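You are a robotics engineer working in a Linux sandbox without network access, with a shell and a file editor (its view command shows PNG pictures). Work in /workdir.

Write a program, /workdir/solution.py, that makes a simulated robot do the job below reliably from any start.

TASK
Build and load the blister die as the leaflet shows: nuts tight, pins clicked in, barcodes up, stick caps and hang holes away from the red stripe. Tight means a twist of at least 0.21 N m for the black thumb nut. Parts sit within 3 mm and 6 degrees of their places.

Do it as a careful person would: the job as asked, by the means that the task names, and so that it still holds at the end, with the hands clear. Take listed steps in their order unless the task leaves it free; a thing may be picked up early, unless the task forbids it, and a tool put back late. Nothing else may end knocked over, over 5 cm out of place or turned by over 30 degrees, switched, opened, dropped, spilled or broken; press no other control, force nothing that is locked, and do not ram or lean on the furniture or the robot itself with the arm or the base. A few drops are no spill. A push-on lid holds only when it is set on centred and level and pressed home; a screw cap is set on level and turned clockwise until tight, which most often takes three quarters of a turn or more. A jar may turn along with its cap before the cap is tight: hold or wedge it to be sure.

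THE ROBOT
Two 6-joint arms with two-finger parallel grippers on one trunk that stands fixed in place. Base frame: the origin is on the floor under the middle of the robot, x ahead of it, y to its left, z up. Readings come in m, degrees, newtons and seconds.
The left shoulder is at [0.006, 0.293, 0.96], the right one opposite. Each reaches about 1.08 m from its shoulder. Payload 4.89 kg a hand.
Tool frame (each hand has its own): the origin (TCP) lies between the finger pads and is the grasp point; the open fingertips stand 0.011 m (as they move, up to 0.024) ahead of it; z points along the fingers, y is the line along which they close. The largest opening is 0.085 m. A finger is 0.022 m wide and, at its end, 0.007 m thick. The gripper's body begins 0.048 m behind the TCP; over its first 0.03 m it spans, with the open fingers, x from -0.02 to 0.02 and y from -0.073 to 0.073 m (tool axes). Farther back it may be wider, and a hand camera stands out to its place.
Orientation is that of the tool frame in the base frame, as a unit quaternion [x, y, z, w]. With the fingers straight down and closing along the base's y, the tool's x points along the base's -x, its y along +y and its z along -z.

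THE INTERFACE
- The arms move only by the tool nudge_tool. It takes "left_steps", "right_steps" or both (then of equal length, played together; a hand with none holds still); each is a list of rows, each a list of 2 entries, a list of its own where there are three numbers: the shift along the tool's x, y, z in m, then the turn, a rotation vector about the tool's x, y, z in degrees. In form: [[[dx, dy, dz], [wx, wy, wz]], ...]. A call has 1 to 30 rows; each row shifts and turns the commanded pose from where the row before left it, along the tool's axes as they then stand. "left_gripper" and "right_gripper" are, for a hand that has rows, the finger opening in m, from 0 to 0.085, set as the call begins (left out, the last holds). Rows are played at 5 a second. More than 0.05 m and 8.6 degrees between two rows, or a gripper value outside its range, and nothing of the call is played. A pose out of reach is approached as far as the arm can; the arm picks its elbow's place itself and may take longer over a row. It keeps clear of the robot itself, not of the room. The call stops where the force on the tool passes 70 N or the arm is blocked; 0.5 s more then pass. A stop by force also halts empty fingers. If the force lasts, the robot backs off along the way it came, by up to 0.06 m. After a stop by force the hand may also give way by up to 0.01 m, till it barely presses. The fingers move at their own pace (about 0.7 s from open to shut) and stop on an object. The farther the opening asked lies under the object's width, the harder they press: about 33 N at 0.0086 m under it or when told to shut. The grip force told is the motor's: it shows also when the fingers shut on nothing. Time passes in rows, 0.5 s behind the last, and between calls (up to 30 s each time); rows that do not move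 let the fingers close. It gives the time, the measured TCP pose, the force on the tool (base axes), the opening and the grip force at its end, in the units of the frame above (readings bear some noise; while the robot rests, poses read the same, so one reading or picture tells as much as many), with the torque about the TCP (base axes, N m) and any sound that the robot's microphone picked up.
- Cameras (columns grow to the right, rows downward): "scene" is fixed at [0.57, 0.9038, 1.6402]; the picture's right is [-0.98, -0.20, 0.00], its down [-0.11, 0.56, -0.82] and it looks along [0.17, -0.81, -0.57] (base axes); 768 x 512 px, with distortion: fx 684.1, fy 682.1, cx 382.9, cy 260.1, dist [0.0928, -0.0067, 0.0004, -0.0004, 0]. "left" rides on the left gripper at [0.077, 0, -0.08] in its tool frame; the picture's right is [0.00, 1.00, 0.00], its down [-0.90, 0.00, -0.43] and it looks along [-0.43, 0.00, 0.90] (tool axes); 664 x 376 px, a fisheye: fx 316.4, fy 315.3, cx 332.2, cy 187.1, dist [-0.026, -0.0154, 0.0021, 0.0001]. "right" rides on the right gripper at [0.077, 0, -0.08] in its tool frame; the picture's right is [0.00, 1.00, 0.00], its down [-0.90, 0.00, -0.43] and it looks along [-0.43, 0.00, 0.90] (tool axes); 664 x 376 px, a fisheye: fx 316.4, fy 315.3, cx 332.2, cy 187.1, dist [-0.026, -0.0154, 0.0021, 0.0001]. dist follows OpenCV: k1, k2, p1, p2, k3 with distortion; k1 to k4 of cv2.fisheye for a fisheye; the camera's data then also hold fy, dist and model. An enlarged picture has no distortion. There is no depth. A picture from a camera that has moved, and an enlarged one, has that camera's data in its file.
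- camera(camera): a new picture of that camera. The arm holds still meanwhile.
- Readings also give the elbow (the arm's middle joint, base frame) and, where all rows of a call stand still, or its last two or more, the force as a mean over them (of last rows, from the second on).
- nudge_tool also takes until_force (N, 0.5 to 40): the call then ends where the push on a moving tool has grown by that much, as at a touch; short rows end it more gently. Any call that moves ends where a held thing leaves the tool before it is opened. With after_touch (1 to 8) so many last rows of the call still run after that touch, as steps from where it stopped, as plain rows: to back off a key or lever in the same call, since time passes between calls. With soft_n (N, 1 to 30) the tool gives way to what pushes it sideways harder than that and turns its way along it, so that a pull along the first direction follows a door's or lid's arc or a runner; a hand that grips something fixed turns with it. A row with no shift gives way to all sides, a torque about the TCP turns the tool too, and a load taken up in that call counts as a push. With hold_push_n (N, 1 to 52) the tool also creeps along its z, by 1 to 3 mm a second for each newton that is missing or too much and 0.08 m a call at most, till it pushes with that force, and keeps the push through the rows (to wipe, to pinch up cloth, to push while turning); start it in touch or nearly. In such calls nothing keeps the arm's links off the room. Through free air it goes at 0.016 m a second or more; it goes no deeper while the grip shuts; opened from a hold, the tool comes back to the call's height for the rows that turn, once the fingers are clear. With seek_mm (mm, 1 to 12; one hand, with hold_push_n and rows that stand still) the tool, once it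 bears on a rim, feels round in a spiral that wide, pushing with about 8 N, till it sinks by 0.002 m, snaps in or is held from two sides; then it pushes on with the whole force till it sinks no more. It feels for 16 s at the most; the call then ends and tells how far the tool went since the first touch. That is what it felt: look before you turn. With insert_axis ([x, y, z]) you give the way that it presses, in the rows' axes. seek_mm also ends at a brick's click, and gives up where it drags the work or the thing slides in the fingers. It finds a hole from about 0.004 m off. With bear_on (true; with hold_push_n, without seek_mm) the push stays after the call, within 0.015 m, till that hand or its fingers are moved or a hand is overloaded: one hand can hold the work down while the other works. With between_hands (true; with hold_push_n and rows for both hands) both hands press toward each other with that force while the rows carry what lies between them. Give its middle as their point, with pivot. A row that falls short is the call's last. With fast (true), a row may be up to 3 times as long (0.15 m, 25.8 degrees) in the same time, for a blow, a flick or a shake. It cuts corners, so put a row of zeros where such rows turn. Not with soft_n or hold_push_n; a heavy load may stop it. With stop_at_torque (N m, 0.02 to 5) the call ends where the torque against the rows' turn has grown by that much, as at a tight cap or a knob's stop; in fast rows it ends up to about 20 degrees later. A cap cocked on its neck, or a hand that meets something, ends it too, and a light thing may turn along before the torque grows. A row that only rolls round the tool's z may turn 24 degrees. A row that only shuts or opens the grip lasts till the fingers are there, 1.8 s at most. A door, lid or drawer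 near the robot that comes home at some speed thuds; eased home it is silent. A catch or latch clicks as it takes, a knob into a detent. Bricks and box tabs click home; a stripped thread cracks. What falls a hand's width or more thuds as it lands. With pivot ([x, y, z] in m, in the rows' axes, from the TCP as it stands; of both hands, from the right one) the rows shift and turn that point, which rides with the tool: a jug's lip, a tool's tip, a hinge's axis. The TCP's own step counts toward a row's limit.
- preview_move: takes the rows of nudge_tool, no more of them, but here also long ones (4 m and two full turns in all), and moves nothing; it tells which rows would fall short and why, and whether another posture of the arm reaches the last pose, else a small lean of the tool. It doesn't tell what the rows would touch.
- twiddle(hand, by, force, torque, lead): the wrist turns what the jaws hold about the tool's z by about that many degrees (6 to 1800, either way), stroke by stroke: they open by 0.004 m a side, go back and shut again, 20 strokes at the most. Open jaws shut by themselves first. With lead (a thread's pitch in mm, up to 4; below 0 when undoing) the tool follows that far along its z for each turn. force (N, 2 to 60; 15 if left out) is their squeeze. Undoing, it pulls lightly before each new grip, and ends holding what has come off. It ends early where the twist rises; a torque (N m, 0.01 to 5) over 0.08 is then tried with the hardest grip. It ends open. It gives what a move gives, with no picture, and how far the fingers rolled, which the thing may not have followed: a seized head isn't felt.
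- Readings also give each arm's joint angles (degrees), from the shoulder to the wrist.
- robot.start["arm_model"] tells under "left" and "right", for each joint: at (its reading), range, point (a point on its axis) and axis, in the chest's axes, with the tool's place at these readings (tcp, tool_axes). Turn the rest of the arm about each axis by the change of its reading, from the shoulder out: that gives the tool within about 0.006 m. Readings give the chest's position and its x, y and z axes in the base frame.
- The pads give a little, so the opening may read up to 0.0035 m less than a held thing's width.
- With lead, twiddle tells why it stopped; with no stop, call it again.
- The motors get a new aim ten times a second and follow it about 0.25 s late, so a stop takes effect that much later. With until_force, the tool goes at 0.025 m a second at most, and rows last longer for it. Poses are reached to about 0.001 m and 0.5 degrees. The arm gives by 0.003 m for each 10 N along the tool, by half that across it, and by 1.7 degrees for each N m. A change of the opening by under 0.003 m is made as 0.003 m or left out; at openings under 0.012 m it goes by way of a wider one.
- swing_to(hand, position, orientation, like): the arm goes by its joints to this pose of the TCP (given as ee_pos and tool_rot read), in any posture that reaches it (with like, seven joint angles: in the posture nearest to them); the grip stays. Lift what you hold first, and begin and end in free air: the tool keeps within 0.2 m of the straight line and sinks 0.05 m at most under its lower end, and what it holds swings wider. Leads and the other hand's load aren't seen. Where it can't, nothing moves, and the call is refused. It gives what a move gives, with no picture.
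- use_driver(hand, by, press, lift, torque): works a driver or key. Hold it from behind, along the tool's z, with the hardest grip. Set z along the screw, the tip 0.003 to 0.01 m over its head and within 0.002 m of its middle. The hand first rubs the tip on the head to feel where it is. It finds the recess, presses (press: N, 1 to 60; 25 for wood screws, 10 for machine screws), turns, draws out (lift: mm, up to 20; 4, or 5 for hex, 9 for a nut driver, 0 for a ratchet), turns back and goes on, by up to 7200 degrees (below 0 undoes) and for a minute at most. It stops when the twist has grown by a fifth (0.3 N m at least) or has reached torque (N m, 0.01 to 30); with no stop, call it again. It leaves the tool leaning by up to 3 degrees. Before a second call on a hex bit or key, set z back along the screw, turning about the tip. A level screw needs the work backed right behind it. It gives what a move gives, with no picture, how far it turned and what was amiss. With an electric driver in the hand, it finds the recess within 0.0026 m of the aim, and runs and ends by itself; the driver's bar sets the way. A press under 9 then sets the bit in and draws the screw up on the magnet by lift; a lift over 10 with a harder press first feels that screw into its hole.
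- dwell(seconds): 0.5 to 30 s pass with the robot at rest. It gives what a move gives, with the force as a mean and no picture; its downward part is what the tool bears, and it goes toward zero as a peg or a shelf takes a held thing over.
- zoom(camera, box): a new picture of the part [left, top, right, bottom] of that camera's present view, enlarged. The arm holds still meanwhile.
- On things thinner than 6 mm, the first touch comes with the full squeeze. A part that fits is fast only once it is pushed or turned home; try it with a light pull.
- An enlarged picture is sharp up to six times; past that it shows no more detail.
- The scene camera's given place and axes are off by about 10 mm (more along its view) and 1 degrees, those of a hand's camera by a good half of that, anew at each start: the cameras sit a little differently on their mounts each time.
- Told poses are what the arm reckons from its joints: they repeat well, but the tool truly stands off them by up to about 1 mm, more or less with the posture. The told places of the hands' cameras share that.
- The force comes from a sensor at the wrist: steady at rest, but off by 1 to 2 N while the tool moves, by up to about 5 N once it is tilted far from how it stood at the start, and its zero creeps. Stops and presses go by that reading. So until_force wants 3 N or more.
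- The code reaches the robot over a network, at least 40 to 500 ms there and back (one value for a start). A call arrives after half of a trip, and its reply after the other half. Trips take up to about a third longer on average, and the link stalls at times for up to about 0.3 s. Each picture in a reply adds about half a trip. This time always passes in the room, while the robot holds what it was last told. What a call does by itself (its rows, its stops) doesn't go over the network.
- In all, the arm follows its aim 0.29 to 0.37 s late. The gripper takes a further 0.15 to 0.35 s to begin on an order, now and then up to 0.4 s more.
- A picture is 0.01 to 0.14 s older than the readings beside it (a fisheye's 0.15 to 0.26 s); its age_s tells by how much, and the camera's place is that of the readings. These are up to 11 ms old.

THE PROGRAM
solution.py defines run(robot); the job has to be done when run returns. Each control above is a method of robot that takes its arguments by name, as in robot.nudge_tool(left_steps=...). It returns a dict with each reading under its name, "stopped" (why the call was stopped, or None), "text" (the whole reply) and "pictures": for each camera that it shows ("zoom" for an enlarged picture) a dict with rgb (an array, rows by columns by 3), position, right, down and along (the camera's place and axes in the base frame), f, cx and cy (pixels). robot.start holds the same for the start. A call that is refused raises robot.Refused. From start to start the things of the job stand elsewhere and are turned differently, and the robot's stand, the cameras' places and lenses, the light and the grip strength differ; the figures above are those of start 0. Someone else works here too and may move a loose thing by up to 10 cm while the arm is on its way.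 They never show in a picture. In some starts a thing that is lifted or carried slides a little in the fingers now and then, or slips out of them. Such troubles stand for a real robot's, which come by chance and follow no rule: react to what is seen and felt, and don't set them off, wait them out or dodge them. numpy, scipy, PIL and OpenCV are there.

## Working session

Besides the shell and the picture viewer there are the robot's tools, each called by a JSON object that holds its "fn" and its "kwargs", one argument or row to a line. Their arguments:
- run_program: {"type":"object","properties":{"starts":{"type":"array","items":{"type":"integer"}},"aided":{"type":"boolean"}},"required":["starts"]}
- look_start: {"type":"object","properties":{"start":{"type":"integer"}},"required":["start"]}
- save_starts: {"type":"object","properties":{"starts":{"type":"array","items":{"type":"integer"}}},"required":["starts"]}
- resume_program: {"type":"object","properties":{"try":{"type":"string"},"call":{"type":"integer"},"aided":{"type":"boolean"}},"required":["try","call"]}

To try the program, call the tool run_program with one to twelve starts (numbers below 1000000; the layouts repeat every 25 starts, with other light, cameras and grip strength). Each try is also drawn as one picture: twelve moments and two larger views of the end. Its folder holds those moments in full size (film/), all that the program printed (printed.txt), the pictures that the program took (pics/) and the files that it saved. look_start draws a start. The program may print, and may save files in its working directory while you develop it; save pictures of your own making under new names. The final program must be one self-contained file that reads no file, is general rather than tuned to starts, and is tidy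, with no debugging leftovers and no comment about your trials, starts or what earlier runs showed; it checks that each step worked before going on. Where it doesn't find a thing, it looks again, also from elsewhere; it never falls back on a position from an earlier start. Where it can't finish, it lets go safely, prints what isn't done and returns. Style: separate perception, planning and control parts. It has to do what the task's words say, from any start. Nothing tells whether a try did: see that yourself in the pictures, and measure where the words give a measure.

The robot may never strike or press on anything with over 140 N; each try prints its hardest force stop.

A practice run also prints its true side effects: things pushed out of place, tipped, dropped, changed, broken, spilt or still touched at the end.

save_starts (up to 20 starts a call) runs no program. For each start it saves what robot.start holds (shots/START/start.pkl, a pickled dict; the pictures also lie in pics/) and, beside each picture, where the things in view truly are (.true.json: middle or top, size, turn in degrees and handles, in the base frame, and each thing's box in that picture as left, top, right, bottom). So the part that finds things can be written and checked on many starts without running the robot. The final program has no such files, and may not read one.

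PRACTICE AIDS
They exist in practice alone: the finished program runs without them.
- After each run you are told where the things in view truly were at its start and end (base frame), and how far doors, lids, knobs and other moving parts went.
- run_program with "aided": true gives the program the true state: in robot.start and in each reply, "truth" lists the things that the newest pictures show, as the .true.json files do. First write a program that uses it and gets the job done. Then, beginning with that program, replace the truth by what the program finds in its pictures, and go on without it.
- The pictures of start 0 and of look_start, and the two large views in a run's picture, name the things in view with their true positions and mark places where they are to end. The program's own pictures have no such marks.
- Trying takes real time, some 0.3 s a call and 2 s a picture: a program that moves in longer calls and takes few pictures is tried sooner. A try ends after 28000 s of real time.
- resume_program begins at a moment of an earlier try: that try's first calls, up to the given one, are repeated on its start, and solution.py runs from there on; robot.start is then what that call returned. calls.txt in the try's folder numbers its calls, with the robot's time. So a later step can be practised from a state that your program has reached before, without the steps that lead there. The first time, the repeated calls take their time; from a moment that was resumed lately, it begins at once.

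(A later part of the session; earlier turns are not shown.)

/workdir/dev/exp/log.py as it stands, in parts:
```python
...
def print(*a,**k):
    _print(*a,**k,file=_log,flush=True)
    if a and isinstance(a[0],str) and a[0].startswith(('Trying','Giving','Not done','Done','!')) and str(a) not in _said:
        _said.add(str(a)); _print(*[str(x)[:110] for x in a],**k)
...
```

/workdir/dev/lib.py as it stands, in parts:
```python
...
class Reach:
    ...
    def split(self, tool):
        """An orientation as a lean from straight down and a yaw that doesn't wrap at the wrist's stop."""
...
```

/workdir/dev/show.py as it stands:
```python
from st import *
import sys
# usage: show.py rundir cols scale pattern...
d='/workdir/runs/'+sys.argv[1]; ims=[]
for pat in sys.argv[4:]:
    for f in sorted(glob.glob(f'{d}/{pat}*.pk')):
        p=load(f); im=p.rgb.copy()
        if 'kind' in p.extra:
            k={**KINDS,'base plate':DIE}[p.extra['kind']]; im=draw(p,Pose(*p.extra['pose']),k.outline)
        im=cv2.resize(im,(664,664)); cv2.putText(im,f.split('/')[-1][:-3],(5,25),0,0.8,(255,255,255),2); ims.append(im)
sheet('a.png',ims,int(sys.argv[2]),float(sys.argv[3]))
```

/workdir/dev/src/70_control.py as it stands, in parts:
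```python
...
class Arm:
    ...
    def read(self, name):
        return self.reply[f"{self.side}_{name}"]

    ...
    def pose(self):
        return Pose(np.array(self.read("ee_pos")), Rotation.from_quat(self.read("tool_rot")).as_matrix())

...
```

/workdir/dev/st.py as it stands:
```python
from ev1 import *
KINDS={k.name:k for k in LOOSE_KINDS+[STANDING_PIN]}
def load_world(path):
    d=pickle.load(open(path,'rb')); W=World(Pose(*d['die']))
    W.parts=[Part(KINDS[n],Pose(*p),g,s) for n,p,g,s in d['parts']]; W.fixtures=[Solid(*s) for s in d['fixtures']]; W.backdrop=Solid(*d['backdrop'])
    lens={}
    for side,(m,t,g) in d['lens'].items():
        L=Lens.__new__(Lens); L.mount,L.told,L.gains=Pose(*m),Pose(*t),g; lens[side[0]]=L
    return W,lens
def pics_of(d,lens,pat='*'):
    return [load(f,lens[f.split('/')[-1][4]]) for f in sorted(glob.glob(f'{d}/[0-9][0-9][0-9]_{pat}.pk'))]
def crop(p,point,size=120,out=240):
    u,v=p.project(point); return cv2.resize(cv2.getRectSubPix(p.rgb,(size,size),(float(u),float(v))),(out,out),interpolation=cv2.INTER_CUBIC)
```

View /workdir/runs/020_start54/film.png

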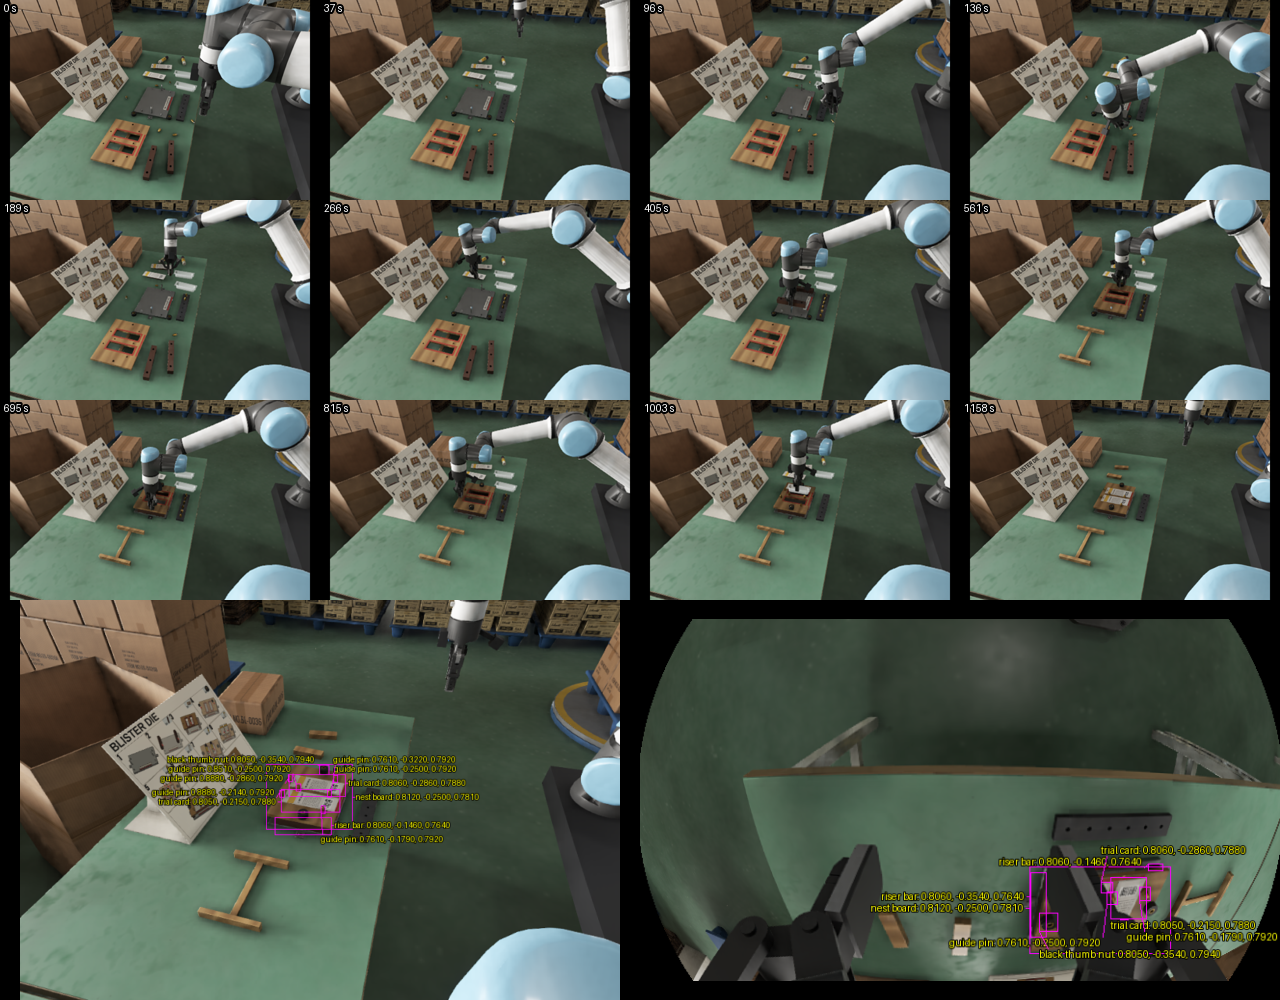

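```bash
cd /workdir/runs; for s in 50; do echo == $s; cut -c1-170 020_start$s/log.txt | grep -v "regrip" | awk '/^=/{ if (bad) printf "%s", buf $0 "\n"; buf=""; bad=0; next} {buf=buf $0 "\n"} /Trying|Giving|preview|stopped in row [0-9]* .right hand.: the [hf]/{bad=1}' | grep -v "inhand" | head -120; done
```

```text
== 50
take standing guide pin right t=835.9 pic=103 at [-155.  -87.    0.] yaw 0 lean 10 w 11.8 cost 0.5+1.0
  feel t=838.0 d=[ 0.1 -0.6 -0.3] r=[ 0.1  0.4 -0.3] w=17.9 g=0.0 F=[ 0.5 -0.3  0.9]
  feel t=850.8 d=[-0.4  0.3  5.8] r=[-0.1 -0.4 -0.2] w=12.0 g=38.3 F=[-1.8 -0.4  8.4]
    [863.6] w=0.0 g=27.5 ['heard: snap']
  feel t=863.6 d=[ 0.2 -0.2 14.5] r=[ 0.  -0.5  0.3] w=0.0 g=27.5 F=[-4.3 -1.3 25.8]
Trying again: the right arm fell short of its aim
take standing guide pin right t=878.0 pic=107 at [-155.   20.    0.] yaw 0 lean 10 w 11.8 cost 0.5+1.0
  feel t=880.0 d=[0.3 0.3 0.9] r=[-0.1  0.5 -0. ] w=17.9 g=0.0 F=[0.4 0.6 0.5]
Trying again: the right arm fell short of its aim
Trying again: the right arm fell short of its aim
lay down at [-155.   20.    0.]
    [895.9] w=0.0 g=30.4 ['stopped in row 8 (right hand): the held thing left the tool; the commanded pose is now the measured one']
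Trying again: the right arm was stopped in row 8 (right hand): the held thing left the tool; the commanded pose is now the measured one
take standing guide pin right t=904.5 pic=111 at [-155.  -52.    0.] yaw 0 lean 10 w 11.8 cost 0.5+1.0
  feel t=906.6 d=[0.6 0.1 0.5] r=[0.  0.1 0. ] w=17.9 g=0.1 F=[0.8 0.1 0.4]
Trying again: the right arm fell short of its aim
Trying again: the right arm fell short of its aim
= click_in_pin False 917.5
search guide pin pic 123
Trying again: a guide pin is not to be found
search guide pin pic 174
Trying again: a guide pin is not to be found
search guide pin pic 225
Trying again: a guide pin is not to be found
search guide pin pic 276
Trying again: the right arm fell short of its aim
search guide pin pic 289
Trying again: a guide pin is not to be found
search guide pin pic 340
Trying again: a guide pin is not to be found
= click_in_pin False 2093.2
Not done: guide pin 5 of 6
search guide pin pic 391
Trying again: a guide pin is not to be found
search guide pin pic 442
Trying again: the right arm fell short of its aim
search guide pin pic 457
Trying again: a guide pin is not to be found
search guide pin pic 508
Trying again: a guide pin is not to be found
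search guide pin pic 559
Trying again: a guide pin is not to be found
search guide pin pic 610
Trying again: the right arm fell short of its aim
= click_in_pin False 3089.7
Not done: guide pin 6 of 6
take blister right t=3098.4 pic=636 at [-100. -211.   19.] yaw 1 lean 0 w 50.0 cost 0.0+0.1
  feel t=3100.4 d=[ 0.5 -0.2 -0.9] r=[-0.2  0.1  0.1] w=56.4 g=0.0 F=[ 0.7 -0.7  1.3]
miss blister [-100. -211.   19.] pic 636
Trying again: the fingers didn't shut on a blister as they should
take blister right t=3117.0 pic=639 at [-100. -211.   19.] yaw 1 lean 0 w 50.0 cost 0.0+0.1
  feel t=3119.1 d=[ 0.1  0.1 -0.4] r=[-0.5  0.1  0.4] w=56.4 g=0.2 F=[ 1.3 -1.   1.2]
    [3121.1] w=47.2 g=1.9 ['stopped in row 1 (right hand): the held thing left the tool; the commanded pose is now the measured one']
Trying again: a blister has slipped out of the fingers
take blister right t=3136.3 pic=642 at [-135. -388.   19.] yaw 108 lean 0 w 50.0 cost 0.0+0.3
  feel t=3138.4 d=[ 0.9  0.3 -0.1] r=[-0.1  0.1 -0.2] w=56.0 g=0.1 F=[ 1.6 -0.4  1.8]
  feel t=3152.5 d=[-0.5 -0.  -0.1] r=[ 0.5 -0.  -0.2] w=46.8 g=1.9 F=[ 1.6 -0.5  1.3]
  seen 645 blister [0.3 0.8 0. ] 0.1 (0.78 1.00) [0.1 0.8 0.7] 0.1 (0.78 1.00)
= load_blister True 3156.5
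search blister pic 645
take blister right t=3166.6 pic=648 at [ -99. -209.   19.] yaw 3 lean 0 w 50.0 cost 0.0+0.1
  feel t=3168.7 d=[-0.2  0.5  0.2] r=[-0.1 -0.3  0.4] w=56.4 g=0.1 F=[ 1.4 -1.4  0.9]
    [3170.7] w=47.2 g=1.9 ['stopped in row 1 (right hand): the held thing left the tool; the commanded pose is now the measured one']
Trying again: a blister has slipped out of the fingers
search blister pic 649
take blister right t=3208.9 pic=658 at [-100. -208.   19.] yaw 3 lean 0 w 50.0 cost 0.0+0.1
  feel t=3211.0 d=[ 0.1  0.3 -0.9] r=[ 0.2 -0.1 -0.2] w=56.0 g=0.1 F=[ 1.5 -1.   1.5]
  feel t=3224.6 d=[-0.1  0.8  3.7] r=[ 0.5 -0.1 -0. ] w=46.8 g=1.6 F=[ 1.1 -1.   1.4]
  seen 661 blister [-1.3  0.9  0. ] -0.8 (0.39 1.00) [-1.8  1.8  8.6] -0.6 (0.43 1.00)
= load_blister True 3228.6
take card right t=3325.6 pic=678 at [ 127. -136.    7.] yaw 12 lean 10 w 58.0 cost 0.5+0.1
  feel t=3327.7 d=[-0.3  0.4  0.3] r=[-0.  -0.1  0.2] w=64.4 g=0.1 F=[ 1.3 -1.1  2. ]
    [3331.0] w=54.9 g=0.0 ['stopped in row 4 (right hand): the held thing left the tool; the commanded pose is now the measured one']
Trying again: a card has slipped out of the fingers
search card pic 679
take card right t=3375.3 pic=691 at [ 129. -132.    7.] yaw 14 lean 10 w 58.0 cost 0.5+0.2
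  feel t=3377.2 d=[-0.3 -0.6  0.1] r=[ 0.1 -0.  -0. ] w=64.4 g=0.0 F=[ 1.2 -1.2  2.2]
    [3380.8] w=54.9 g=0.0 ['stopped in row 4 (right hand): the held thing left the tool; the commanded pose is now the measured one']
Trying again: a card has slipped out of the fingers
search card pic 692
Giving up: no card can be reached
= load_card False 3419.2
```

```bash
cd /workdir/runs; awk '$2>862 && $2<920' 020_start50/calls.txt | cut -c1-150 | head -70; grep -n "3119.1" -A12 020_start50/log.txt | cut -c1-150; cd ../dev; python3 show.py 020_start50 4 0.5 638 639 640 641 660 661 678 679
```

```text
627 863.6 s nudge_tool
628 865.1 s nudge_tool
629 866.2 s nudge_tool
630 867.4 s nudge_tool
631 868.5 s nudge_tool
632 869.2 s preview_move
633 871.9 s nudge_tool
634 872.0 s zoom
635 873.1 s nudge_tool
636 874.4 s nudge_tool
637 875.5 s nudge_tool
638 876.7 s nudge_tool
639 878.0 s nudge_tool
640 878.0 s zoom
641 880.0 s nudge_tool
642 881.4 s nudge_tool
643 882.5 s nudge_tool
644 884.0 s nudge_tool
645 884.0 s zoom
646 884.2 s preview_move
647 886.7 s nudge_tool
648 886.8 s zoom
649 887.9 s nudge_tool
650 889.1 s nudge_tool
651 890.2 s nudge_tool
652 891.3 s nudge_tool
653 892.5 s nudge_tool
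654 893.8 s nudge_tool
655 893.9 s preview_move
656 895.9 s nudge_tool
657 897.1 s nudge_tool
658 898.2 s nudge_tool
659 899.7 s nudge_tool
660 900.3 s preview_move
661 902.1 s nudge_tool
662 902.1 s zoom
663 903.2 s nudge_tool
664 904.5 s nudge_tool
665 904.6 s zoom
666 906.6 s nudge_tool
667 908.1 s nudge_tool
668 909.2 s nudge_tool
669 910.8 s nudge_tool
670 910.8 s zoom
671 911.0 s preview_move
672 913.7 s nudge_tool
673 913.8 s zoom
674 914.9 s nudge_tool
675 916.2 s nudge_tool
676 917.5 s nudge_tool
677 918.0 s preview_move
210:  feel t=3119.1 d=[ 0.1  0.1 -0.4] r=[-0.5  0.1  0.4] w=56.4 g=0.2 F=[ 1.3 -1.   1.2]
211-    [3121.1] w=47.2 g=1.9 ['stopped in row 1 (right hand): the held thing left the tool; the commanded pose is now the measured one']
212-  inhand 640 w=46.0 g=0.0 x=-3.0 z=0.0 p=0.0 (0.23) x=-3.1 z=3.5 p=-2.1 (0.20)
213-Trying again: a blister has slipped out of the fingers
214-take blister right t=3136.3 pic=642 at [-135. -388.   19.] yaw 108 lean 0 w 50.0 cost 0.0+0.3
215-  feel t=3138.4 d=[ 0.9  0.3 -0.1] r=[-0.1  0.1 -0.2] w=56.0 g=0.1 F=[ 1.6 -0.4  1.8]
216-  inhand 643 w=46.8 g=1.9 x=1.1 z=0.0 p=0.0 (0.28) x=1.5 z=-4.2 p=0.2 (0.63)
217-  inhand 644 w=46.8 g=1.7 x=0.9 z=0.0 p=0.0 (0.18) x=1.3 z=-4.7 p=0.6 (0.46)
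218-  feel t=3152.5 d=[-0.5 -0.  -0.1] r=[ 0.5 -0.  -0.2] w=46.8 g=1.9 F=[ 1.6 -0.5  1.3]
219-  seen 645 blister [0.3 0.8 0. ] 0.1 (0.78 1.00) [0.1 0.8 0.7] 0.1 (0.78 1.00)
220-= load_blister True 3156.5
221-search blister pic 645
222-take blister right t=3166.6 pic=648 at [ -99. -209.   19.] yaw 3 lean 0 w 50.0 cost 0.0+0.1
```

View /workdir/out/a.png

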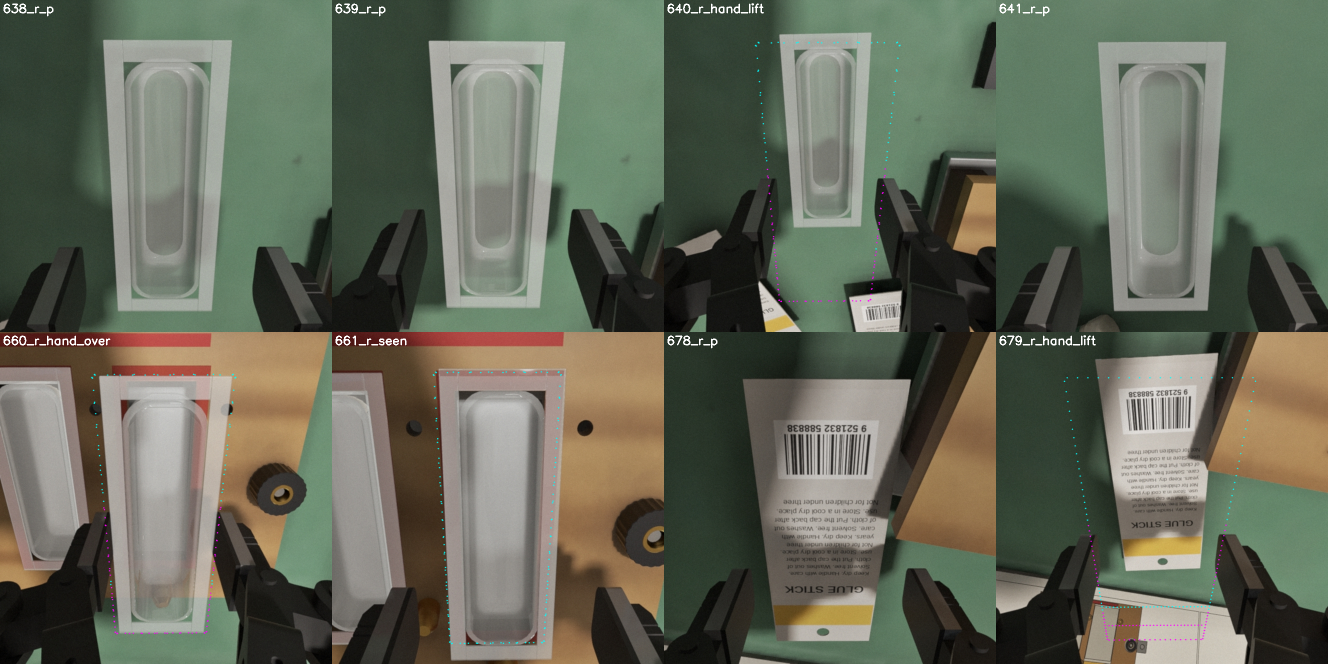

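```bash
cd /workdir/runs; cat > /workdir/dev/bad.sh <<'EOF'
#!/bin/bash
# prints the steps with trouble
for d in "$@"; do echo == $d; cut -c1-165 /workdir/runs/$d/log.txt | grep -v "regrip" | awk '/^=/{ if (bad) printf "%s", buf $0 "\n"; buf=""; bad=0; next} {buf=buf $0 "\n"} /Trying|Giving|preview|search|stopped in row [0-9]* .(right|left) hand.: the [hf]/{bad=1} END{if (bad) printf "%s", buf}' | sed 's/; the commanded pose.*//' | head -${N:-40}; done
EOF
chmod +x /workdir/dev/bad.sh; N=32 /workdir/dev/bad.sh 020_start51 020_start52 020_start55
```

```text
== 020_start51
take standing guide pin right t=1025.6 pic=96 at [-156.   54.    0.] yaw 0 lean 0 w 11.8 cost 0.0+1.0
  feel t=1028.6 d=[ 0.6 -0.   0.3] r=[0.  0.  0.2] w=18.2 g=0.1 F=[-0.4  0.2 -0.2]
  inhand 97 w=11.9 g=36.3 x=0.2 z=0.0 p=0.0 (1.00) x=2.0 z=-3.3 p=4.7 (1.00)
    [1037.0] w=0.0 g=30.0 ['stopped in row 5 (right hand): the held thing left the tool
Trying again: the right arm was stopped in row 5 (right hand): the held thing left the tool
take standing guide pin right t=1053.6 pic=99 at [-156.  -90.    0.] yaw 0 lean 0 w 11.8 cost 0.0+1.0
  feel t=1056.7 d=[-0.5 -0.1  0. ] r=[0.2 0.1 0. ] w=18.2 g=0.0 F=[-0.1  0.1 -0.4]
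  inhand 100 w=11.6 g=36.3 x=-0.1 z=0.0 p=0.0 (1.00) x=1.6 z=-3.1 p=4.5 (1.00)
  inhand 101 w=11.6 g=36.6 x=-0.1 z=0.0 p=0.0 (1.00) x=1.9 z=-3.5 p=4.9 (1.00)
  feel t=1074.6 d=[-0.4 -0.2  6.1] r=[ 0.2 -0.2  0.2] w=11.6 g=36.7 F=[-0.6 -0.4  0.1]
    [1090.4] w=0.0 g=26.8 ['heard: snap']
  feel t=1090.4 d=[ 0.7  0.1 15.1] r=[ 0.  -0.7 -0.1] w=0.0 g=26.8 F=[-4.4 -1.6 25.1]
  seen 102 standing guide pin [-0.3 -0.6  0. ] 0.0 (0.95 1.00) [ 0.4 -0.6 -1.5] 0.0 (1.00 1.00)
= click_in_pin True 1094.2
take standing guide pin right t=1267.5 pic=119 at [-156.  -20.    0.] yaw 0 lean 0 w 11.8 cost 0.0+1.0
  feel t=1270.4 d=[ 0.   0.1 -0.3] r=[ 0.3  0.  -0.1] w=18.2 g=0.0 F=[ 0.  -0.2 -0.3]
  inhand 120 w=11.9 g=36.5 x=0.1 z=0.0 p=0.0 (1.00) x=1.5 z=-2.6 p=4.3 (1.00)
  inhand 121 w=11.9 g=37.2 x=0.1 z=0.0 p=0.0 (0.93) x=1.7 z=-2.8 p=2.6 (0.88)
  feel t=1288.1 d=[-0.1  0.3  6. ] r=[0.1 0.2 0.1] w=11.9 g=37.2 F=[ 0.1  0.8 -0.1]
    [1303.8] w=0.0 g=27.1 ['heard: snap', 'stops so far: 1, the hardest at 70 N', 'stopped in row 6 (right hand): the force on the tool passed its limit at 70 N (the
  feel t=1303.8 d=[ 2.4  0.6 15.5] r=[ 0.1 -0.2  0. ] w=0.0 g=27.1 F=[-0.8 -0.2  1.2]
    [1305.3] w=0.0 g=29.7 ['stops so far: 1, the hardest at 70 N']
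    [1307.4] w=30.0 g=0.1 ['stops so far: 1, the hardest at 70 N']
  seen 122 standing guide pin [ 0.8 -0.   0. ] 0.0 (0.82 1.00) [-1.9 -0.8  6.7] 0.0 (0.95 1.00)
= click_in_pin True 1307.4
search guide pin pic 122
    [1311.2] w=85.1 g=0.1 ['stops so far: 1, the hardest at 70 N']
    [1316.4] w=85.1 g=0.0 ['stops so far: 1, the hardest at 70 N']
    [1323.7] w=85.1 g=0.1 ['stops so far: 1, the hardest at 70 N']
    [1328.8] w=85.1 g=0.1 ['stops so far: 1, the hardest at 70 N']
    [1332.4] w=85.1 g=0.1 ['stops so far: 1, the hardest at 70 N']
    [1336.2] w=85.1 g=0.0 ['stops so far: 1, the hardest at 70 N']
== 020_start52
take guide pin right t=236.5 pic=48 at [-108.  212.   -6.] yaw 75 lean 16 w 11.8 cost 0.0+0.7
  feel t=238.6 d=[-0.3 -0.2  1.4] r=[ 0.3 -0.   0.4] w=17.6 g=0.2 F=[0.8 0.3 1.8]
  inhand 49 w=12.0 g=36.8 x=-0.6 z=0.0 p=0.0 (0.74) x=-1.8 z=-0.6 p=1.4 (0.65)
    [252.5] w=0.0 g=29.9 ['stopped in row 8 (right hand): the held thing left the tool
Trying again: the right arm was stopped in row 8 (right hand): the held thing left the tool
take guide pin right t=266.8 pic=51 at [117. -15.  -6.] yaw -27 lean 0 w 11.8 cost 1.0+0.8
  feel t=269.1 d=[0.  0.3 1.4] r=[ 0.1 -0.1 -0.1] w=18.0 g=0.1 F=[0.7 0.2 0.9]
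  inhand 52 w=12.0 g=36.9 x=0.2 z=0.0 p=0.0 (0.55) x=6.0 z=4.9 p=-16.0 (0.68)
lay down at [-150. -150.   -6.]
  inhand 53 w=12.0 g=36.7 x=0.2 z=-0.0 p=0.0 (0.71) x=0.2 z=-0.0 p=0.3 (0.67)
  feel t=285.8 d=[-0.1 -0.2 -0.1] r=[ 0.3  0.2 -0.3] w=12.0 g=37.0 F=[-0.3  0.2  0.9]
take guide pin right t=298.3 pic=55 at [-150. -152.   -6.] yaw 180 lean 20 w 11.8 cost 0.2+0.1
  feel t=300.7 d=[-0.8 -0.   1.5] r=[-0.1 -0.3 -0.1] w=17.2 g=0.1 F=[-0.8  0.1  0.1]
  inhand 56 w=12.0 g=36.8 x=-1.2 z=-0.0 p=0.0 (0.74) x=-2.2 z=-0.6 p=0.5 (0.74)
  inhand 57 w=12.0 g=37.1 x=-1.1 z=0.0 p=0.0 (0.70) x=-2.1 z=-0.6 p=0.4 (0.70)
  feel t=317.1 d=[ 1.  -0.2 -0.3] r=[-0.  -0.4 -0.1] w=12.0 g=36.9 F=[-1.3  2.4 -2.2]
  seen 58 standing guide pin [0.6 0.6 0. ] 0.0 (0.96 0.71) [0.4 0.7 0.6] 0.0 (0.96 0.68)
= rack_pin True 321.6
search guide pin pic 67
take guide pin right t=402.7 pic=70 at [-219.   56.   -6.] yaw -18 lean 20 w 11.8 cost 0.2+0.9
  feel t=405.0 d=[-0.8  0.1  1.2] r=[0.4 0.4 0.2] w=17.6 g=0.1 F=[1.8 0.2 1.7]
  inhand 71 w=12.0 g=37.0 x=-0.1 z=0.0 p=0.0 (0.70) x=-1.3 z=-0.6 p=1.0 (0.65)
  inhand 72 w=12.0 g=36.7 x=0.1 z=-0.0 p=0.0 (0.78) x=1.4 z=0.8 p=-0.0 (0.74)
  feel t=419.9 d=[-0.6 -0.1  0.2] r=[-0.1  0.  -0.2] w=12.0 g=37.1 F=[3.9 4.1 1.8]
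  seen 73 standing guide pin [-1.8  1.5  0. ] 0.0 (0.95 0.55) [-2.2 -0.  -3.3] 0.0 (0.96 0.55)
= rack_pin True 423.9
Trying again: the right arm fell short of its aim
take standing guide pin right t=820.1 pic=100 at [-157.   91.    0.] yaw 0 lean 0 w 11.8 cost 0.0+1.0
  feel t=822.2 d=[ 0.  -1.  -0.2] r=[ 0.5 -0.2 -0.1] w=18.0 g=0.1 F=[0.6 0.4 0.4]
    [825.6] w=0.0 g=29.3 ['stopped in row 4 (right hand): the held thing left the tool
  inhand 101 w=0.0 g=29.3 x=0.0 z=0.0 p=0.0 (0.00) x=0.0 z=0.0 p=0.0 (0.00)
Trying again: a standing guide pin has slipped out of the fingers
== 020_start55
survey [ 0.8049 -0.2506  0.752 ] {'riser bar': 2, 'thumb nut': 1}
take guide pin right t=116.9 pic=27 at [-130.  161.   -6.] yaw 163 lean 16 w 11.8 cost 0.0+0.2
  feel t=119.3 d=[-0.2  0.4  0.8] r=[-0.2 -0.   0.1] w=17.6 g=0.0 F=[-0.7  0.3  0.4]
  inhand 28 w=12.0 g=50.8 x=-1.7 z=0.0 p=0.0 (0.95) x=-1.6 z=0.3 p=1.3 (1.00)
  inhand 29 w=12.0 g=50.6 x=-1.7 z=0.0 p=0.0 (1.00) x=-1.2 z=0.6 p=1.4 (0.95)
    [131.8] w=0.0 g=40.4 ['stopped in row 2 (right hand): the held thing left the tool
Trying again: the right arm was stopped in row 2 (right hand): the held thing left the tool
    [134.2] w=0.0 g=41.0 ['stopped in row 2 (right hand): the held thing left the tool
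Trying again: the right arm was stopped in row 2 (right hand): the held thing left the tool
take guide pin right t=147.1 pic=31 at [-95.  18.  -6.] yaw 166 lean 16 w 11.8 cost 0.0+0.8
  feel t=149.6 d=[-0.2 -0.1  0.2] r=[0.  0.  0.2] w=17.9 g=0.0 F=[-1.3  0.5  1.7]
  inhand 32 w=11.5 g=50.7 x=-2.3 z=0.0 p=0.0 (0.86) x=-1.0 z=1.0 p=1.1 (0.86)
  inhand 33 w=11.5 g=51.4 x=-2.0 z=-0.0 p=0.0 (0.81) x=-0.5 z=1.4 p=1.8 (0.81)
  feel t=167.2 d=[ 1.3 -0.   5.7] r=[-0.1  0.8  0.2] w=11.5 g=50.8 F=[-3.2 -0.6  2.9]
  feel t=174.7 d=[-0.3 -0.3  3. ] r=[ 0.3 -0.3  0.2] w=11.5 g=50.5 F=[-2.5  0.   4.2]
  feel t=182.0 d=[-0.6  0.7  3.7] r=[-0.1  0.  -0.3] w=11.5 g=50.8 F=[-4.1 -1.5  5.1]
  feel t=189.6 d=[-0.4 -0.5  3. ] r=[ 0.3 -0.3 -0.3] w=11.5 g=50.5 F=[-2.5 -0.3  3.8]
  feel t=196.8 d=[ 0.   0.4 -0.2] r=[-0.  -0.1 -0.3] w=11.5 g=50.7 F=[-3.6 -0.5  4.2]
  seen 34 standing guide pin [3.3 1.  0. ] 0.0 (0.95 0.49) [2.8 0.8 1. ] 0.0 (0.95 0.49)
= rack_pin True 201.2
search guide pin pic 56
take guide pin right t=463.5 pic=59 at [-109.  129.   -6.] yaw 135 lean 20 w 11.8 cost 0.2+0.4
  feel t=465.9 d=[-0.8  0.2  0.7] r=[ 0.   0.1 -0.2] w=17.9 g=0.2 F=[-0.3 -0.2 -0.4]
  inhand 60 w=11.5 g=50.4 x=-1.8 z=0.0 p=0.0 (0.86) x=-1.6 z=0.3 p=1.5 (0.81)
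  inhand 61 w=11.5 g=50.7 x=-1.5 z=0.0 p=0.0 (1.00) x=-1.1 z=0.6 p=2.1 (1.00)
  feel t=480.6 d=[ 0.3  0.5 -0.3] r=[0.4 0.  0.2] w=11.5 g=50.3 F=[ 1.  -6.3 -1.8]
  seen 62 standing guide pin [0.4 2.1 0. ] 0.0 (0.87 0.62) [ 0.1  1.7 -1. ] 0.0 (0.91 0.62)
= rack_pin True 485.0
search riser bar pic 76
take riser bar right t=645.8 pic=86 at [-165.  330.   12.] yaw 90 lean 0 w 24.0 cost 0.0+0.3
  feel t=648.4 d=[-0.5 -0.7 -0.6] r=[-0.4  0.2  0.1] w=30.4 g=0.2 F=[0.  0.2 0.8]
  inhand 87 w=24.0 g=50.5 x=0.1 z=0.0 p=0.0 (0.86) x=1.2 z=-0.8 p=-2.5 (0.78)
```

```bash
cd /workdir/runs; python3 - <<'EOF'
import re,glob
for f in sorted(glob.glob('0[12][07]_start*/log.txt')):
    L=open(f).read().split('\n'); cur=None; n=0; ev=[]
    for l in L:
        if l.startswith('take '): cur=l[5:l.index(' t=')]; t=l.split('t=')[1].split()[0]; hs=[]; n+=1
        m=re.match(r'  inhand (\d+) w=(\S+) g=(\S+) x=(\S+) z=\S+ p=\S+ \((\S+)\) x=(\S+) z=(\S+) p=(\S+) \((\S+)\)',l)
        if m:
            v=list(map(float,m.groups())); hs.append(v)
            if len(hs)==2:
                a,b=hs
                if abs(a[3]-b[3])>0.7 or abs(a[7]-b[7])>6 or abs(a[1]-b[1])>0.9: ev.append(f'   slide? {cur} t={t} {a} {b}')
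            if len(hs)==1 and abs(v[3])>2.5: ev.append(f'   off {cur} t={t} {v}')
        if 'left the tool' in l: ev.append(f'   LEFT {cur} take t={t} {l[:60].strip()}')
        if 'heard' in l and 'snap' not in l: ev.append('   '+l.strip()[:100])
    print(f,n,'takes'); print('\n'.join(ev))
EOF
grep -v "0.0$" 020_start55/printed.txt | head; tail -5 020_start55/calls.txt; ls 020_start55 | head -5; ls 020_start55 | grep -v "\.pk\|\.st"
```

```text
017_start25/log.txt 18 takes

017_start27/log.txt 18 takes
   [159.9] w=17.2 g=0.1 ['heard: thud']
   [1270.3] w=17.6 g=0.1 ['heard: thud']
017_start29/log.txt 18 takes
   [133.4] w=17.5 g=0.0 ['heard: thud']
   [176.0] w=17.2 g=0.1 ['heard: thud']
   slide? guide pin right t=183.5 [36.0, 12.0, 36.8, 0.1, 0.56, 0.5, 0.4, 4.1, 0.59] [37.0, 12.0, 36.8, -0.1, 0.36, 16.1, -17.9, 11.6, 0.43]
   LEFT guide pin right take t=264.6 [301.3] w=0.0 g=28.6 ['the right tool went since the fir
   LEFT guide pin right take t=344.2 [380.4] w=0.0 g=29.7 ['the right tool went since the fir
017_start39/log.txt 12 takes
   LEFT guide pin right take t=129.8 [139.8] w=0.0 g=41.0 ['stopped in row 1 (right hand): th
   LEFT guide pin right take t=148.8 [161.2] w=0.0 g=41.8 ['stopped in row 3 (right hand): th
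   LEFT guide pin right take t=148.8 Trying again: the right arm was stopped: stopped in row 3 (r
   slide? guide pin right t=202.9 [40.0, 11.9, 52.2, -0.5, 0.71, -1.1, 0.8, -0.3, 0.71] [41.0, 11.9, 52.7, -0.8, 0.29, 11.9, -8.5, 15.2, 0.38]
   [239.4] w=18.0 g=0.1 ['heard: thud']
   LEFT thumb nut right take t=396.2 [482.6] w=36.0 g=0.0 ['stopped in row 14 (right hand): t
   LEFT thumb nut right take t=584.5 [668.1] w=26.6 g=1.3 ['stopped in row 12 (right hand): t
020_start50/log.txt 30 takes
   slide? guide pin right t=162.0 [38.0, 12.0, 37.7, -0.4, 0.77, 4.1, 2.6, -3.8, 0.76] [39.0, 12.0, 38.4, -3.3, 0.68, 5.5, 5.2, -4.2, 0.95]
   off guide pin right t=297.2 [59.0, 11.6, 37.5, 3.1, 0.57, 2.6, -1.8, 1.2, 0.58]
   slide? guide pin right t=297.2 [59.0, 11.6, 37.5, 3.1, 0.57, 2.6, -1.8, 1.2, 0.58] [60.0, 11.6, 38.1, 1.3, 0.45, 1.1, 0.2, 3.4, 0.43]
   LEFT standing guide pin right take t=878.0 [895.9] w=0.0 g=30.4 ['stopped in row 8 (right hand): th
   LEFT standing guide pin right take t=878.0 Trying again: the right arm was stopped in row 8 (right hand
   LEFT blister right take t=3117.0 [3121.1] w=47.2 g=1.9 ['stopped in row 1 (right hand): t
   off blister right t=3117.0 [640.0, 46.0, 0.0, -3.0, 0.23, -3.1, 3.5, -2.1, 0.2]
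   LEFT blister right take t=3166.6 [3170.7] w=47.2 g=1.9 ['stopped in row 1 (right hand): t
   slide? glue stick right t=3239.2 [664.0, 24.1, 17.9, 1.5, 0.26, -4.6, 5.0, -1.9, 0.52] [665.0, 24.1, 17.6, -0.3, 0.63, 1.0, -0.6, 2.1, 0.68]
   LEFT card right take t=3325.6 [3331.0] w=54.9 g=0.0 ['stopped in row 4 (right hand): t
   LEFT card right take t=3375.3 [3380.8] w=54.9 g=0.0 ['stopped in row 4 (right hand): t
020_start51/log.txt 25 takes
   LEFT standing guide pin right take t=1025.6 [1037.0] w=0.0 g=30.0 ['stopped in row 5 (right hand): t
   LEFT standing guide pin right take t=1025.6 Trying again: the right arm was stopped in row 5 (right hand
   slide? glue stick right t=3915.1 [620.0, 24.1, 17.0, 0.7, 0.72, 3.3, -2.8, -2.1, 0.78] [621.0, 24.1, 17.4, 0.6, 0.65, -1.2, 5.0, 12.1, 0.72]
020_start52/log.txt 27 takes
   slide? guide pin right t=102.8 [28.0, 12.0, 36.9, -0.5, 0.71, 0.6, 0.7, 1.4, 0.83] [29.0, 12.0, 36.9, 0.5, 0.81, 0.1, -0.1, 0.7, 0.82]
   LEFT guide pin right take t=236.5 [252.5] w=0.0 g=29.9 ['stopped in row 8 (right hand): th
   LEFT guide pin right take t=236.5 Trying again: the right arm was stopped in row 8 (right hand
   slide? guide pin right t=266.8 [52.0, 12.0, 36.9, 0.2, 0.55, 6.0, 4.9, -16.0, 0.68] [53.0, 12.0, 36.7, 0.2, 0.71, 0.2, -0.0, 0.3, 0.67]
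   slide? thumb nut right t=525.9 [91.0, 27.6, 36.8, -0.2, 0.67, -1.3, 1.4, 1.0, 0.74] [92.0, 27.6, 36.5, 0.1, 0.43, 5.4, -6.8, -5.1, 0.5]
   LEFT standing guide pin right take t=820.1 [825.6] w=0.0 g=29.3 ['stopped in row 4 (right hand): th
020_start53/log.txt 27 takes
   off guide pin left t=116.5 [28.0, 11.6, 42.5, -4.5, 0.37, -10.4, 4.7, -6.1, 0.48]
   slide? guide pin left t=116.5 [28.0, 11.6, 42.5, -4.5, 0.37, -10.4, 4.7, -6.1, 0.48] [29.0, 11.6, 42.6, -3.0, 0.26, -8.8, 2.7, -2.3, 0.0]
   slide? guide pin right t=156.7 [33.0, 12.0, 42.5, -0.0, 0.62, 6.6, 5.6, -12.0, 0.8] [34.0, 12.0, 43.0, -0.0, 0.88, -0.7, -0.3, 3.5, 0.87]
020_start54/log.txt 24 takes
   slide? glue stick right t=1076.0 [138.0, 24.1, 20.1, -0.2, 0.87, 1.7, -2.3, -2.8, 0.88] [139.0, 24.1, 19.8, -0.2, 0.7, 2.6, -0.9, 5.5, 0.81]
020_start55/log.txt 29 takes
   LEFT guide pin right take t=116.9 [131.8] w=0.0 g=40.4 ['stopped in row 2 (right hand): th
   LEFT guide pin right take t=116.9 Trying again: the right arm was stopped in row 2 (right hand
   LEFT guide pin right take t=116.9 [134.2] w=0.0 g=41.0 ['stopped in row 2 (right hand): th
   LEFT guide pin right take t=116.9 Trying again: the right arm was stopped in row 2 (right hand
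   off guide pin right t=426.0 [54.0, 12.0, 51.2, -3.3, 0.71, -3.3, 0.2, 3.8, 0.78]
   slide? guide pin right t=494.2 [65.0, 11.5, 50.6, -1.3, 0.79, -0.3, 1.1, 0.9, 0.79] [66.0, 11.5, 50.5, -1.0, 0.79, 6.5, 6.8, -10.8, 0.86]
   off guide pin right t=524.7 [69.0, 11.5, 50.2, -2.6, 0.67, -1.9, 0.6, 1.4, 0.9]
   slide? standing guide pin right t=1108.4 [116.0, 11.5, 50.6, 0.2, 0.81, -4.7, 6.2, 8.4, 0.0] [117.0, 11.5, 50.8, 0.2, 0.94, -0.1, 0.1, 2.0, 1.0]
020_start56/log.txt 25 takes
   slide? thumb nut right t=559.9 [83.0, 26.7, 35.5, -0.4, 0.82, 3.5, -4.5, -2.7, 0.82] [84.0, 26.7, 34.7, -0.0, 0.67, 4.9, -5.7, -8.8, 0.63]
   LEFT blister right take t=1197.2 [1202.0] w=47.2 g=2.0 ['stops so far: 3, the hardest at
   slide? glue stick right t=1231.0 [135.0, 24.1, 17.6, 0.3, 0.77, 3.0, -2.9, -3.0, 0.86] [136.0, 24.1, 18.1, 0.3, 0.73, 4.9, -2.6, 4.9, 0.9]
020_start57/log.txt 26 takes
   off guide pin right t=189.3 [33.0, 11.6, 37.0, 3.9, 0.44, 1.3, -2.9, -13.2, 0.54]
   slide? guide pin right t=189.3 [33.0, 11.6, 37.0, 3.9, 0.44, 1.3, -2.9, -13.2, 0.54] [34.0, 11.6, 37.5, 2.5, 0.15, 2.8, -3.5, -8.8, 0.42]
   off guide pin right t=424.3 [59.0, 11.6, 37.3, 2.8, 0.24, -0.6, 4.7, -3.3, 0.65]
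   slide? guide pin right t=424.3 [59.0, 11.6, 37.3, 2.8, 0.24, -0.6, 4.7, -3.3, 0.65] [60.0, 11.6, 36.6, 3.0, 0.38, -0.6, 2.5, -18.1, 0.58]
   slide? glue stick right t=1458.2 [137.0, 24.1, 17.4, -0.4, 0.39, 7.8, -6.6, 0.1, 0.75] [138.0, 24.1, 17.8, -0.5, 0.51, 9.8, -6.3, 7.7, 0.5]
   slide? glue stick right t=1500.7 [142.0, 24.1, 17.4, -1.2, 0.58, 1.5, -2.9, -3.5, 0.64] [143.0, 24.1, 17.4, -1.2, 0.58, 8.3, -6.7, 4.9, 0.52]
Trying again: the right arm was stopped in row 2 (right hand): the held thing left the tool; the commanded pose is now the m
Trying again: the fingers didn't shut on a blister as they should
1084 1555.8 s nudge_tool
1085 1557.5 s nudge_tool
1086 1557.7 s zoom
1087 1558.2 s preview_move
1088 1561.4 s nudge_tool
001_r_p.pk
002_r_p.pk
003_r_p.pk
004_r_p.pk
005_r_p.pk
calls.txt
film
film.png
log.txt
pics
printed.txt
solution.py
```

```bash
cd /workdir/runs; awk '$2>3097 && $2<3126' 020_start50/calls.txt | tr '\n' ';'; echo;  awk '$2>3136 && $2<3145' 020_start50/calls.txt | tr '\n' ';'; echo; grep -A6 "take blister" 020_start5[1235-7]/log.txt | grep -v "stops so far: ., the hardest at 70 N.\]" | cut -c1-150 | grep -v "feel"
```

```text
2538 3097.3 s nudge_tool;2539 3098.4 s nudge_tool;2540 3098.4 s zoom;2541 3100.4 s nudge_tool;2542 3101.6 s nudge_tool;2543 3103.1 s nudge_tool;2544 3104.2 s nudge_tool;2545 3105.8 s nudge_tool;2546 3105.8 s zoom;2547 3107.2 s nudge_tool;2548 3108.3 s nudge_tool;2549 3109.8 s nudge_tool;2550 3109.9 s preview_move;2551 3111.2 s nudge_tool;2552 3111.3 s zoom;2553 3112.3 s nudge_tool;2554 3113.7 s nudge_tool;2555 3114.8 s nudge_tool;2556 3115.9 s nudge_tool;2557 3117.0 s nudge_tool;2558 3117.1 s zoom;2559 3119.1 s nudge_tool;2560 3121.1 s nudge_tool;2561 3122.9 s nudge_tool;2562 3124.4 s nudge_tool;2563 3124.4 s zoom;2564 3124.6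 s preview_move;
2573 3136.3 s nudge_tool;2574 3136.4 s zoom;2575 3138.4 s nudge_tool;2576 3139.7 s nudge_tool;2577 3140.8 s nudge_tool;2578 3142.4 s nudge_tool;2579 3142.4 s zoom;2580 3142.6 s preview_move;
020_start51/log.txt:take blister right t=3795.8 pic=604 at [-125. -202.   19.] yaw 177 lean 0 w 50.0 cost 0.0+0.0
020_start51/log.txt-  inhand 605 w=46.9 g=1.5 x=-0.1 z=0.0 p=0.0 (0.30) x=1.0 z=-6.7 p=-1.1 (0.89)
--
020_start51/log.txt:take blister right t=3834.6 pic=609 at [-118. -295.   19.] yaw 178 lean 0 w 50.0 cost 0.0+0.1
020_start51/log.txt-  inhand 610 w=46.5 g=1.8 x=-0.0 z=0.0 p=0.0 (0.30) x=1.3 z=-8.3 p=-0.4 (0.91)
--
020_start52/log.txt:take blister right t=2196.1 pic=427 at [-105. -208.   19.] yaw 178 lean 0 w 50.0 cost 0.0+0.1
020_start52/log.txt-  inhand 428 w=46.8 g=1.8 x=0.2 z=0.0 p=0.0 (0.26) x=0.1 z=-6.6 p=4.2 (0.60)
--
020_start52/log.txt:take blister right t=2223.2 pic=432 at [ -69. -289.   19.] yaw 5 lean 0 w 50.0 cost 0.0+0.1
020_start52/log.txt-  inhand 433 w=46.4 g=2.2 x=-0.1 z=0.0 p=0.0 (0.34) x=-0.1 z=-6.8 p=-3.8 (0.65)
--
020_start53/log.txt:take blister right t=1174.6 pic=128 at [ -90. -211.   19.] yaw 16 lean 0 w 50.0 cost 0.0+0.1
020_start53/log.txt-  inhand 129 w=46.4 g=1.5 x=0.5 z=0.0 p=0.0 (0.24) x=-0.3 z=-6.3 p=1.1 (0.78)
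--
020_start53/log.txt:take blister right t=1209.5 pic=133 at [  47. -514.   19.] yaw 29 lean 0 w 50.0 cost 0.0+0.3
020_start53/log.txt-miss blister [  47. -514.   19.] pic 133
--
020_start53/log.txt:take blister right t=1232.2 pic=136 at [  47. -513.   19.] yaw 29 lean 0 w 50.0 cost 0.0+0.3
020_start53/log.txt-  inhand 137 w=46.4 g=1.9 x=-0.1 z=-0.0 p=0.0 (0.24) x=0.7 z=-6.8 p=0.1 (0.79)
--
020_start55/log.txt:take blister right t=1328.1 pic=140 at [-138. -220.   19.] yaw 1 lean 0 w 50.0 cost 0.0+0.1
020_start55/log.txt-  inhand 141 w=46.4 g=1.4 x=-0.2 z=0.0 p=0.0 (0.23) x=-1.2 z=-7.9 p=-1.0 (0.95)
--
020_start55/log.txt:take blister right t=1361.0 pic=145 at [  72. -500.   19.] yaw 18 lean 0 w 50.0 cost 0.0+0.3
020_start55/log.txt-miss blister [  72. -500.   19.] pic 145
--
020_start55/log.txt:take blister right t=1382.6 pic=148 at [  72. -500.   19.] yaw 17 lean 0 w 50.0 cost 0.0+0.3
020_start55/log.txt-miss blister [  72. -500.   19.] pic 148
--
020_start55/log.txt:take blister right t=1404.2 pic=151 at [  72. -500.   19.] yaw 17 lean 0 w 50.0 cost 0.0+0.3
020_start55/log.txt-  inhand 152 w=46.1 g=2.2 x=0.1 z=-0.0 p=0.0 (0.26) x=1.6 z=-9.1 p=-0.1 (1.00)
--
020_start56/log.txt:take blister right t=1158.4 pic=122 at [ -66. -182.   19.] yaw 175 lean 0 w 50.0 cost 0.0+0.0
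020_start56/log.txt-  inhand 123 w=46.9 g=1.9 x=-0.1 z=0.0 p=0.0 (0.24) x=0.3 z=-6.1 p=-0.1 (0.96)
--
020_start56/log.txt:take blister right t=1197.2 pic=129 at [-119. -413.   19.] yaw 56 lean 0 w 50.0 cost 0.0+0.5
020_start56/log.txt-    [1202.0] w=47.2 g=2.0 ['stops so far: 3, the hardest at 70 N', 'stopped in row 1 (right hand): the held thing left the tool; t
020_start56/log.txt-  inhand 130 w=46.9 g=1.6 x=-0.1 z=-0.0 p=0.0 (0.25) x=-0.6 z=-5.6 p=0.3 (0.97)
--
020_start57/log.txt:take blister right t=1344.1 pic=123 at [-124. -198.   19.] yaw 174 lean 0 w 50.0 cost 0.0+0.0
020_start57/log.txt-  inhand 124 w=46.8 g=1.7 x=-0.3 z=-0.0 p=0.0 (0.41) x=0.9 z=-4.1 p=-3.4 (0.60)
020_start57/log.txt-  inhand 125 w=46.8 g=2.2 x=-0.4 z=0.0 p=0.0 (0.29) x=0.8 z=-8.8 p=1.1 (0.36)
020_start57/log.txt-  seen 126 blister [-0.8  0.7  0. ] 0.1 (0.75 1.00) [-1.   0.7  0.6] 0.1 (0.72 1.00)
020_start57/log.txt-= load_blister True 1372.1
020_start57/log.txt:take blister right t=1386.0 pic=128 at [ 127. -441.   19.] yaw 5 lean 10 w 50.0 cost 0.5+0.2
020_start57/log.txt-miss blister [ 127. -441.   19.] pic 128
020_start57/log.txt-Trying again: the fingers didn't shut on a blister as they should
020_start57/log.txt:take blister right t=1414.0 pic=131 at [ 127. -440.   19.] yaw 5 lean 10 w 50.0 cost 0.5+0.2
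020_start57/log.txt-  inhand 132 w=46.8 g=1.6 x=-0.0 z=0.0 p=0.0 (0.41) x=3.9 z=-5.9 p=-3.5 (0.55)
020_start57/log.txt-  inhand 133 w=46.8 g=2.2 x=-0.1 z=0.0 p=0.0 (0.23) x=3.6 z=-5.6 p=-3.4 (0.36)
020_start57/log.txt-  seen 134 blister [0.1 0.  0. ] -0.0 (0.72 1.00) [-0.1  0.   0.6] -0.0 (0.72 1.00)
020_start57/log.txt-= load_blister True 1443.3
```

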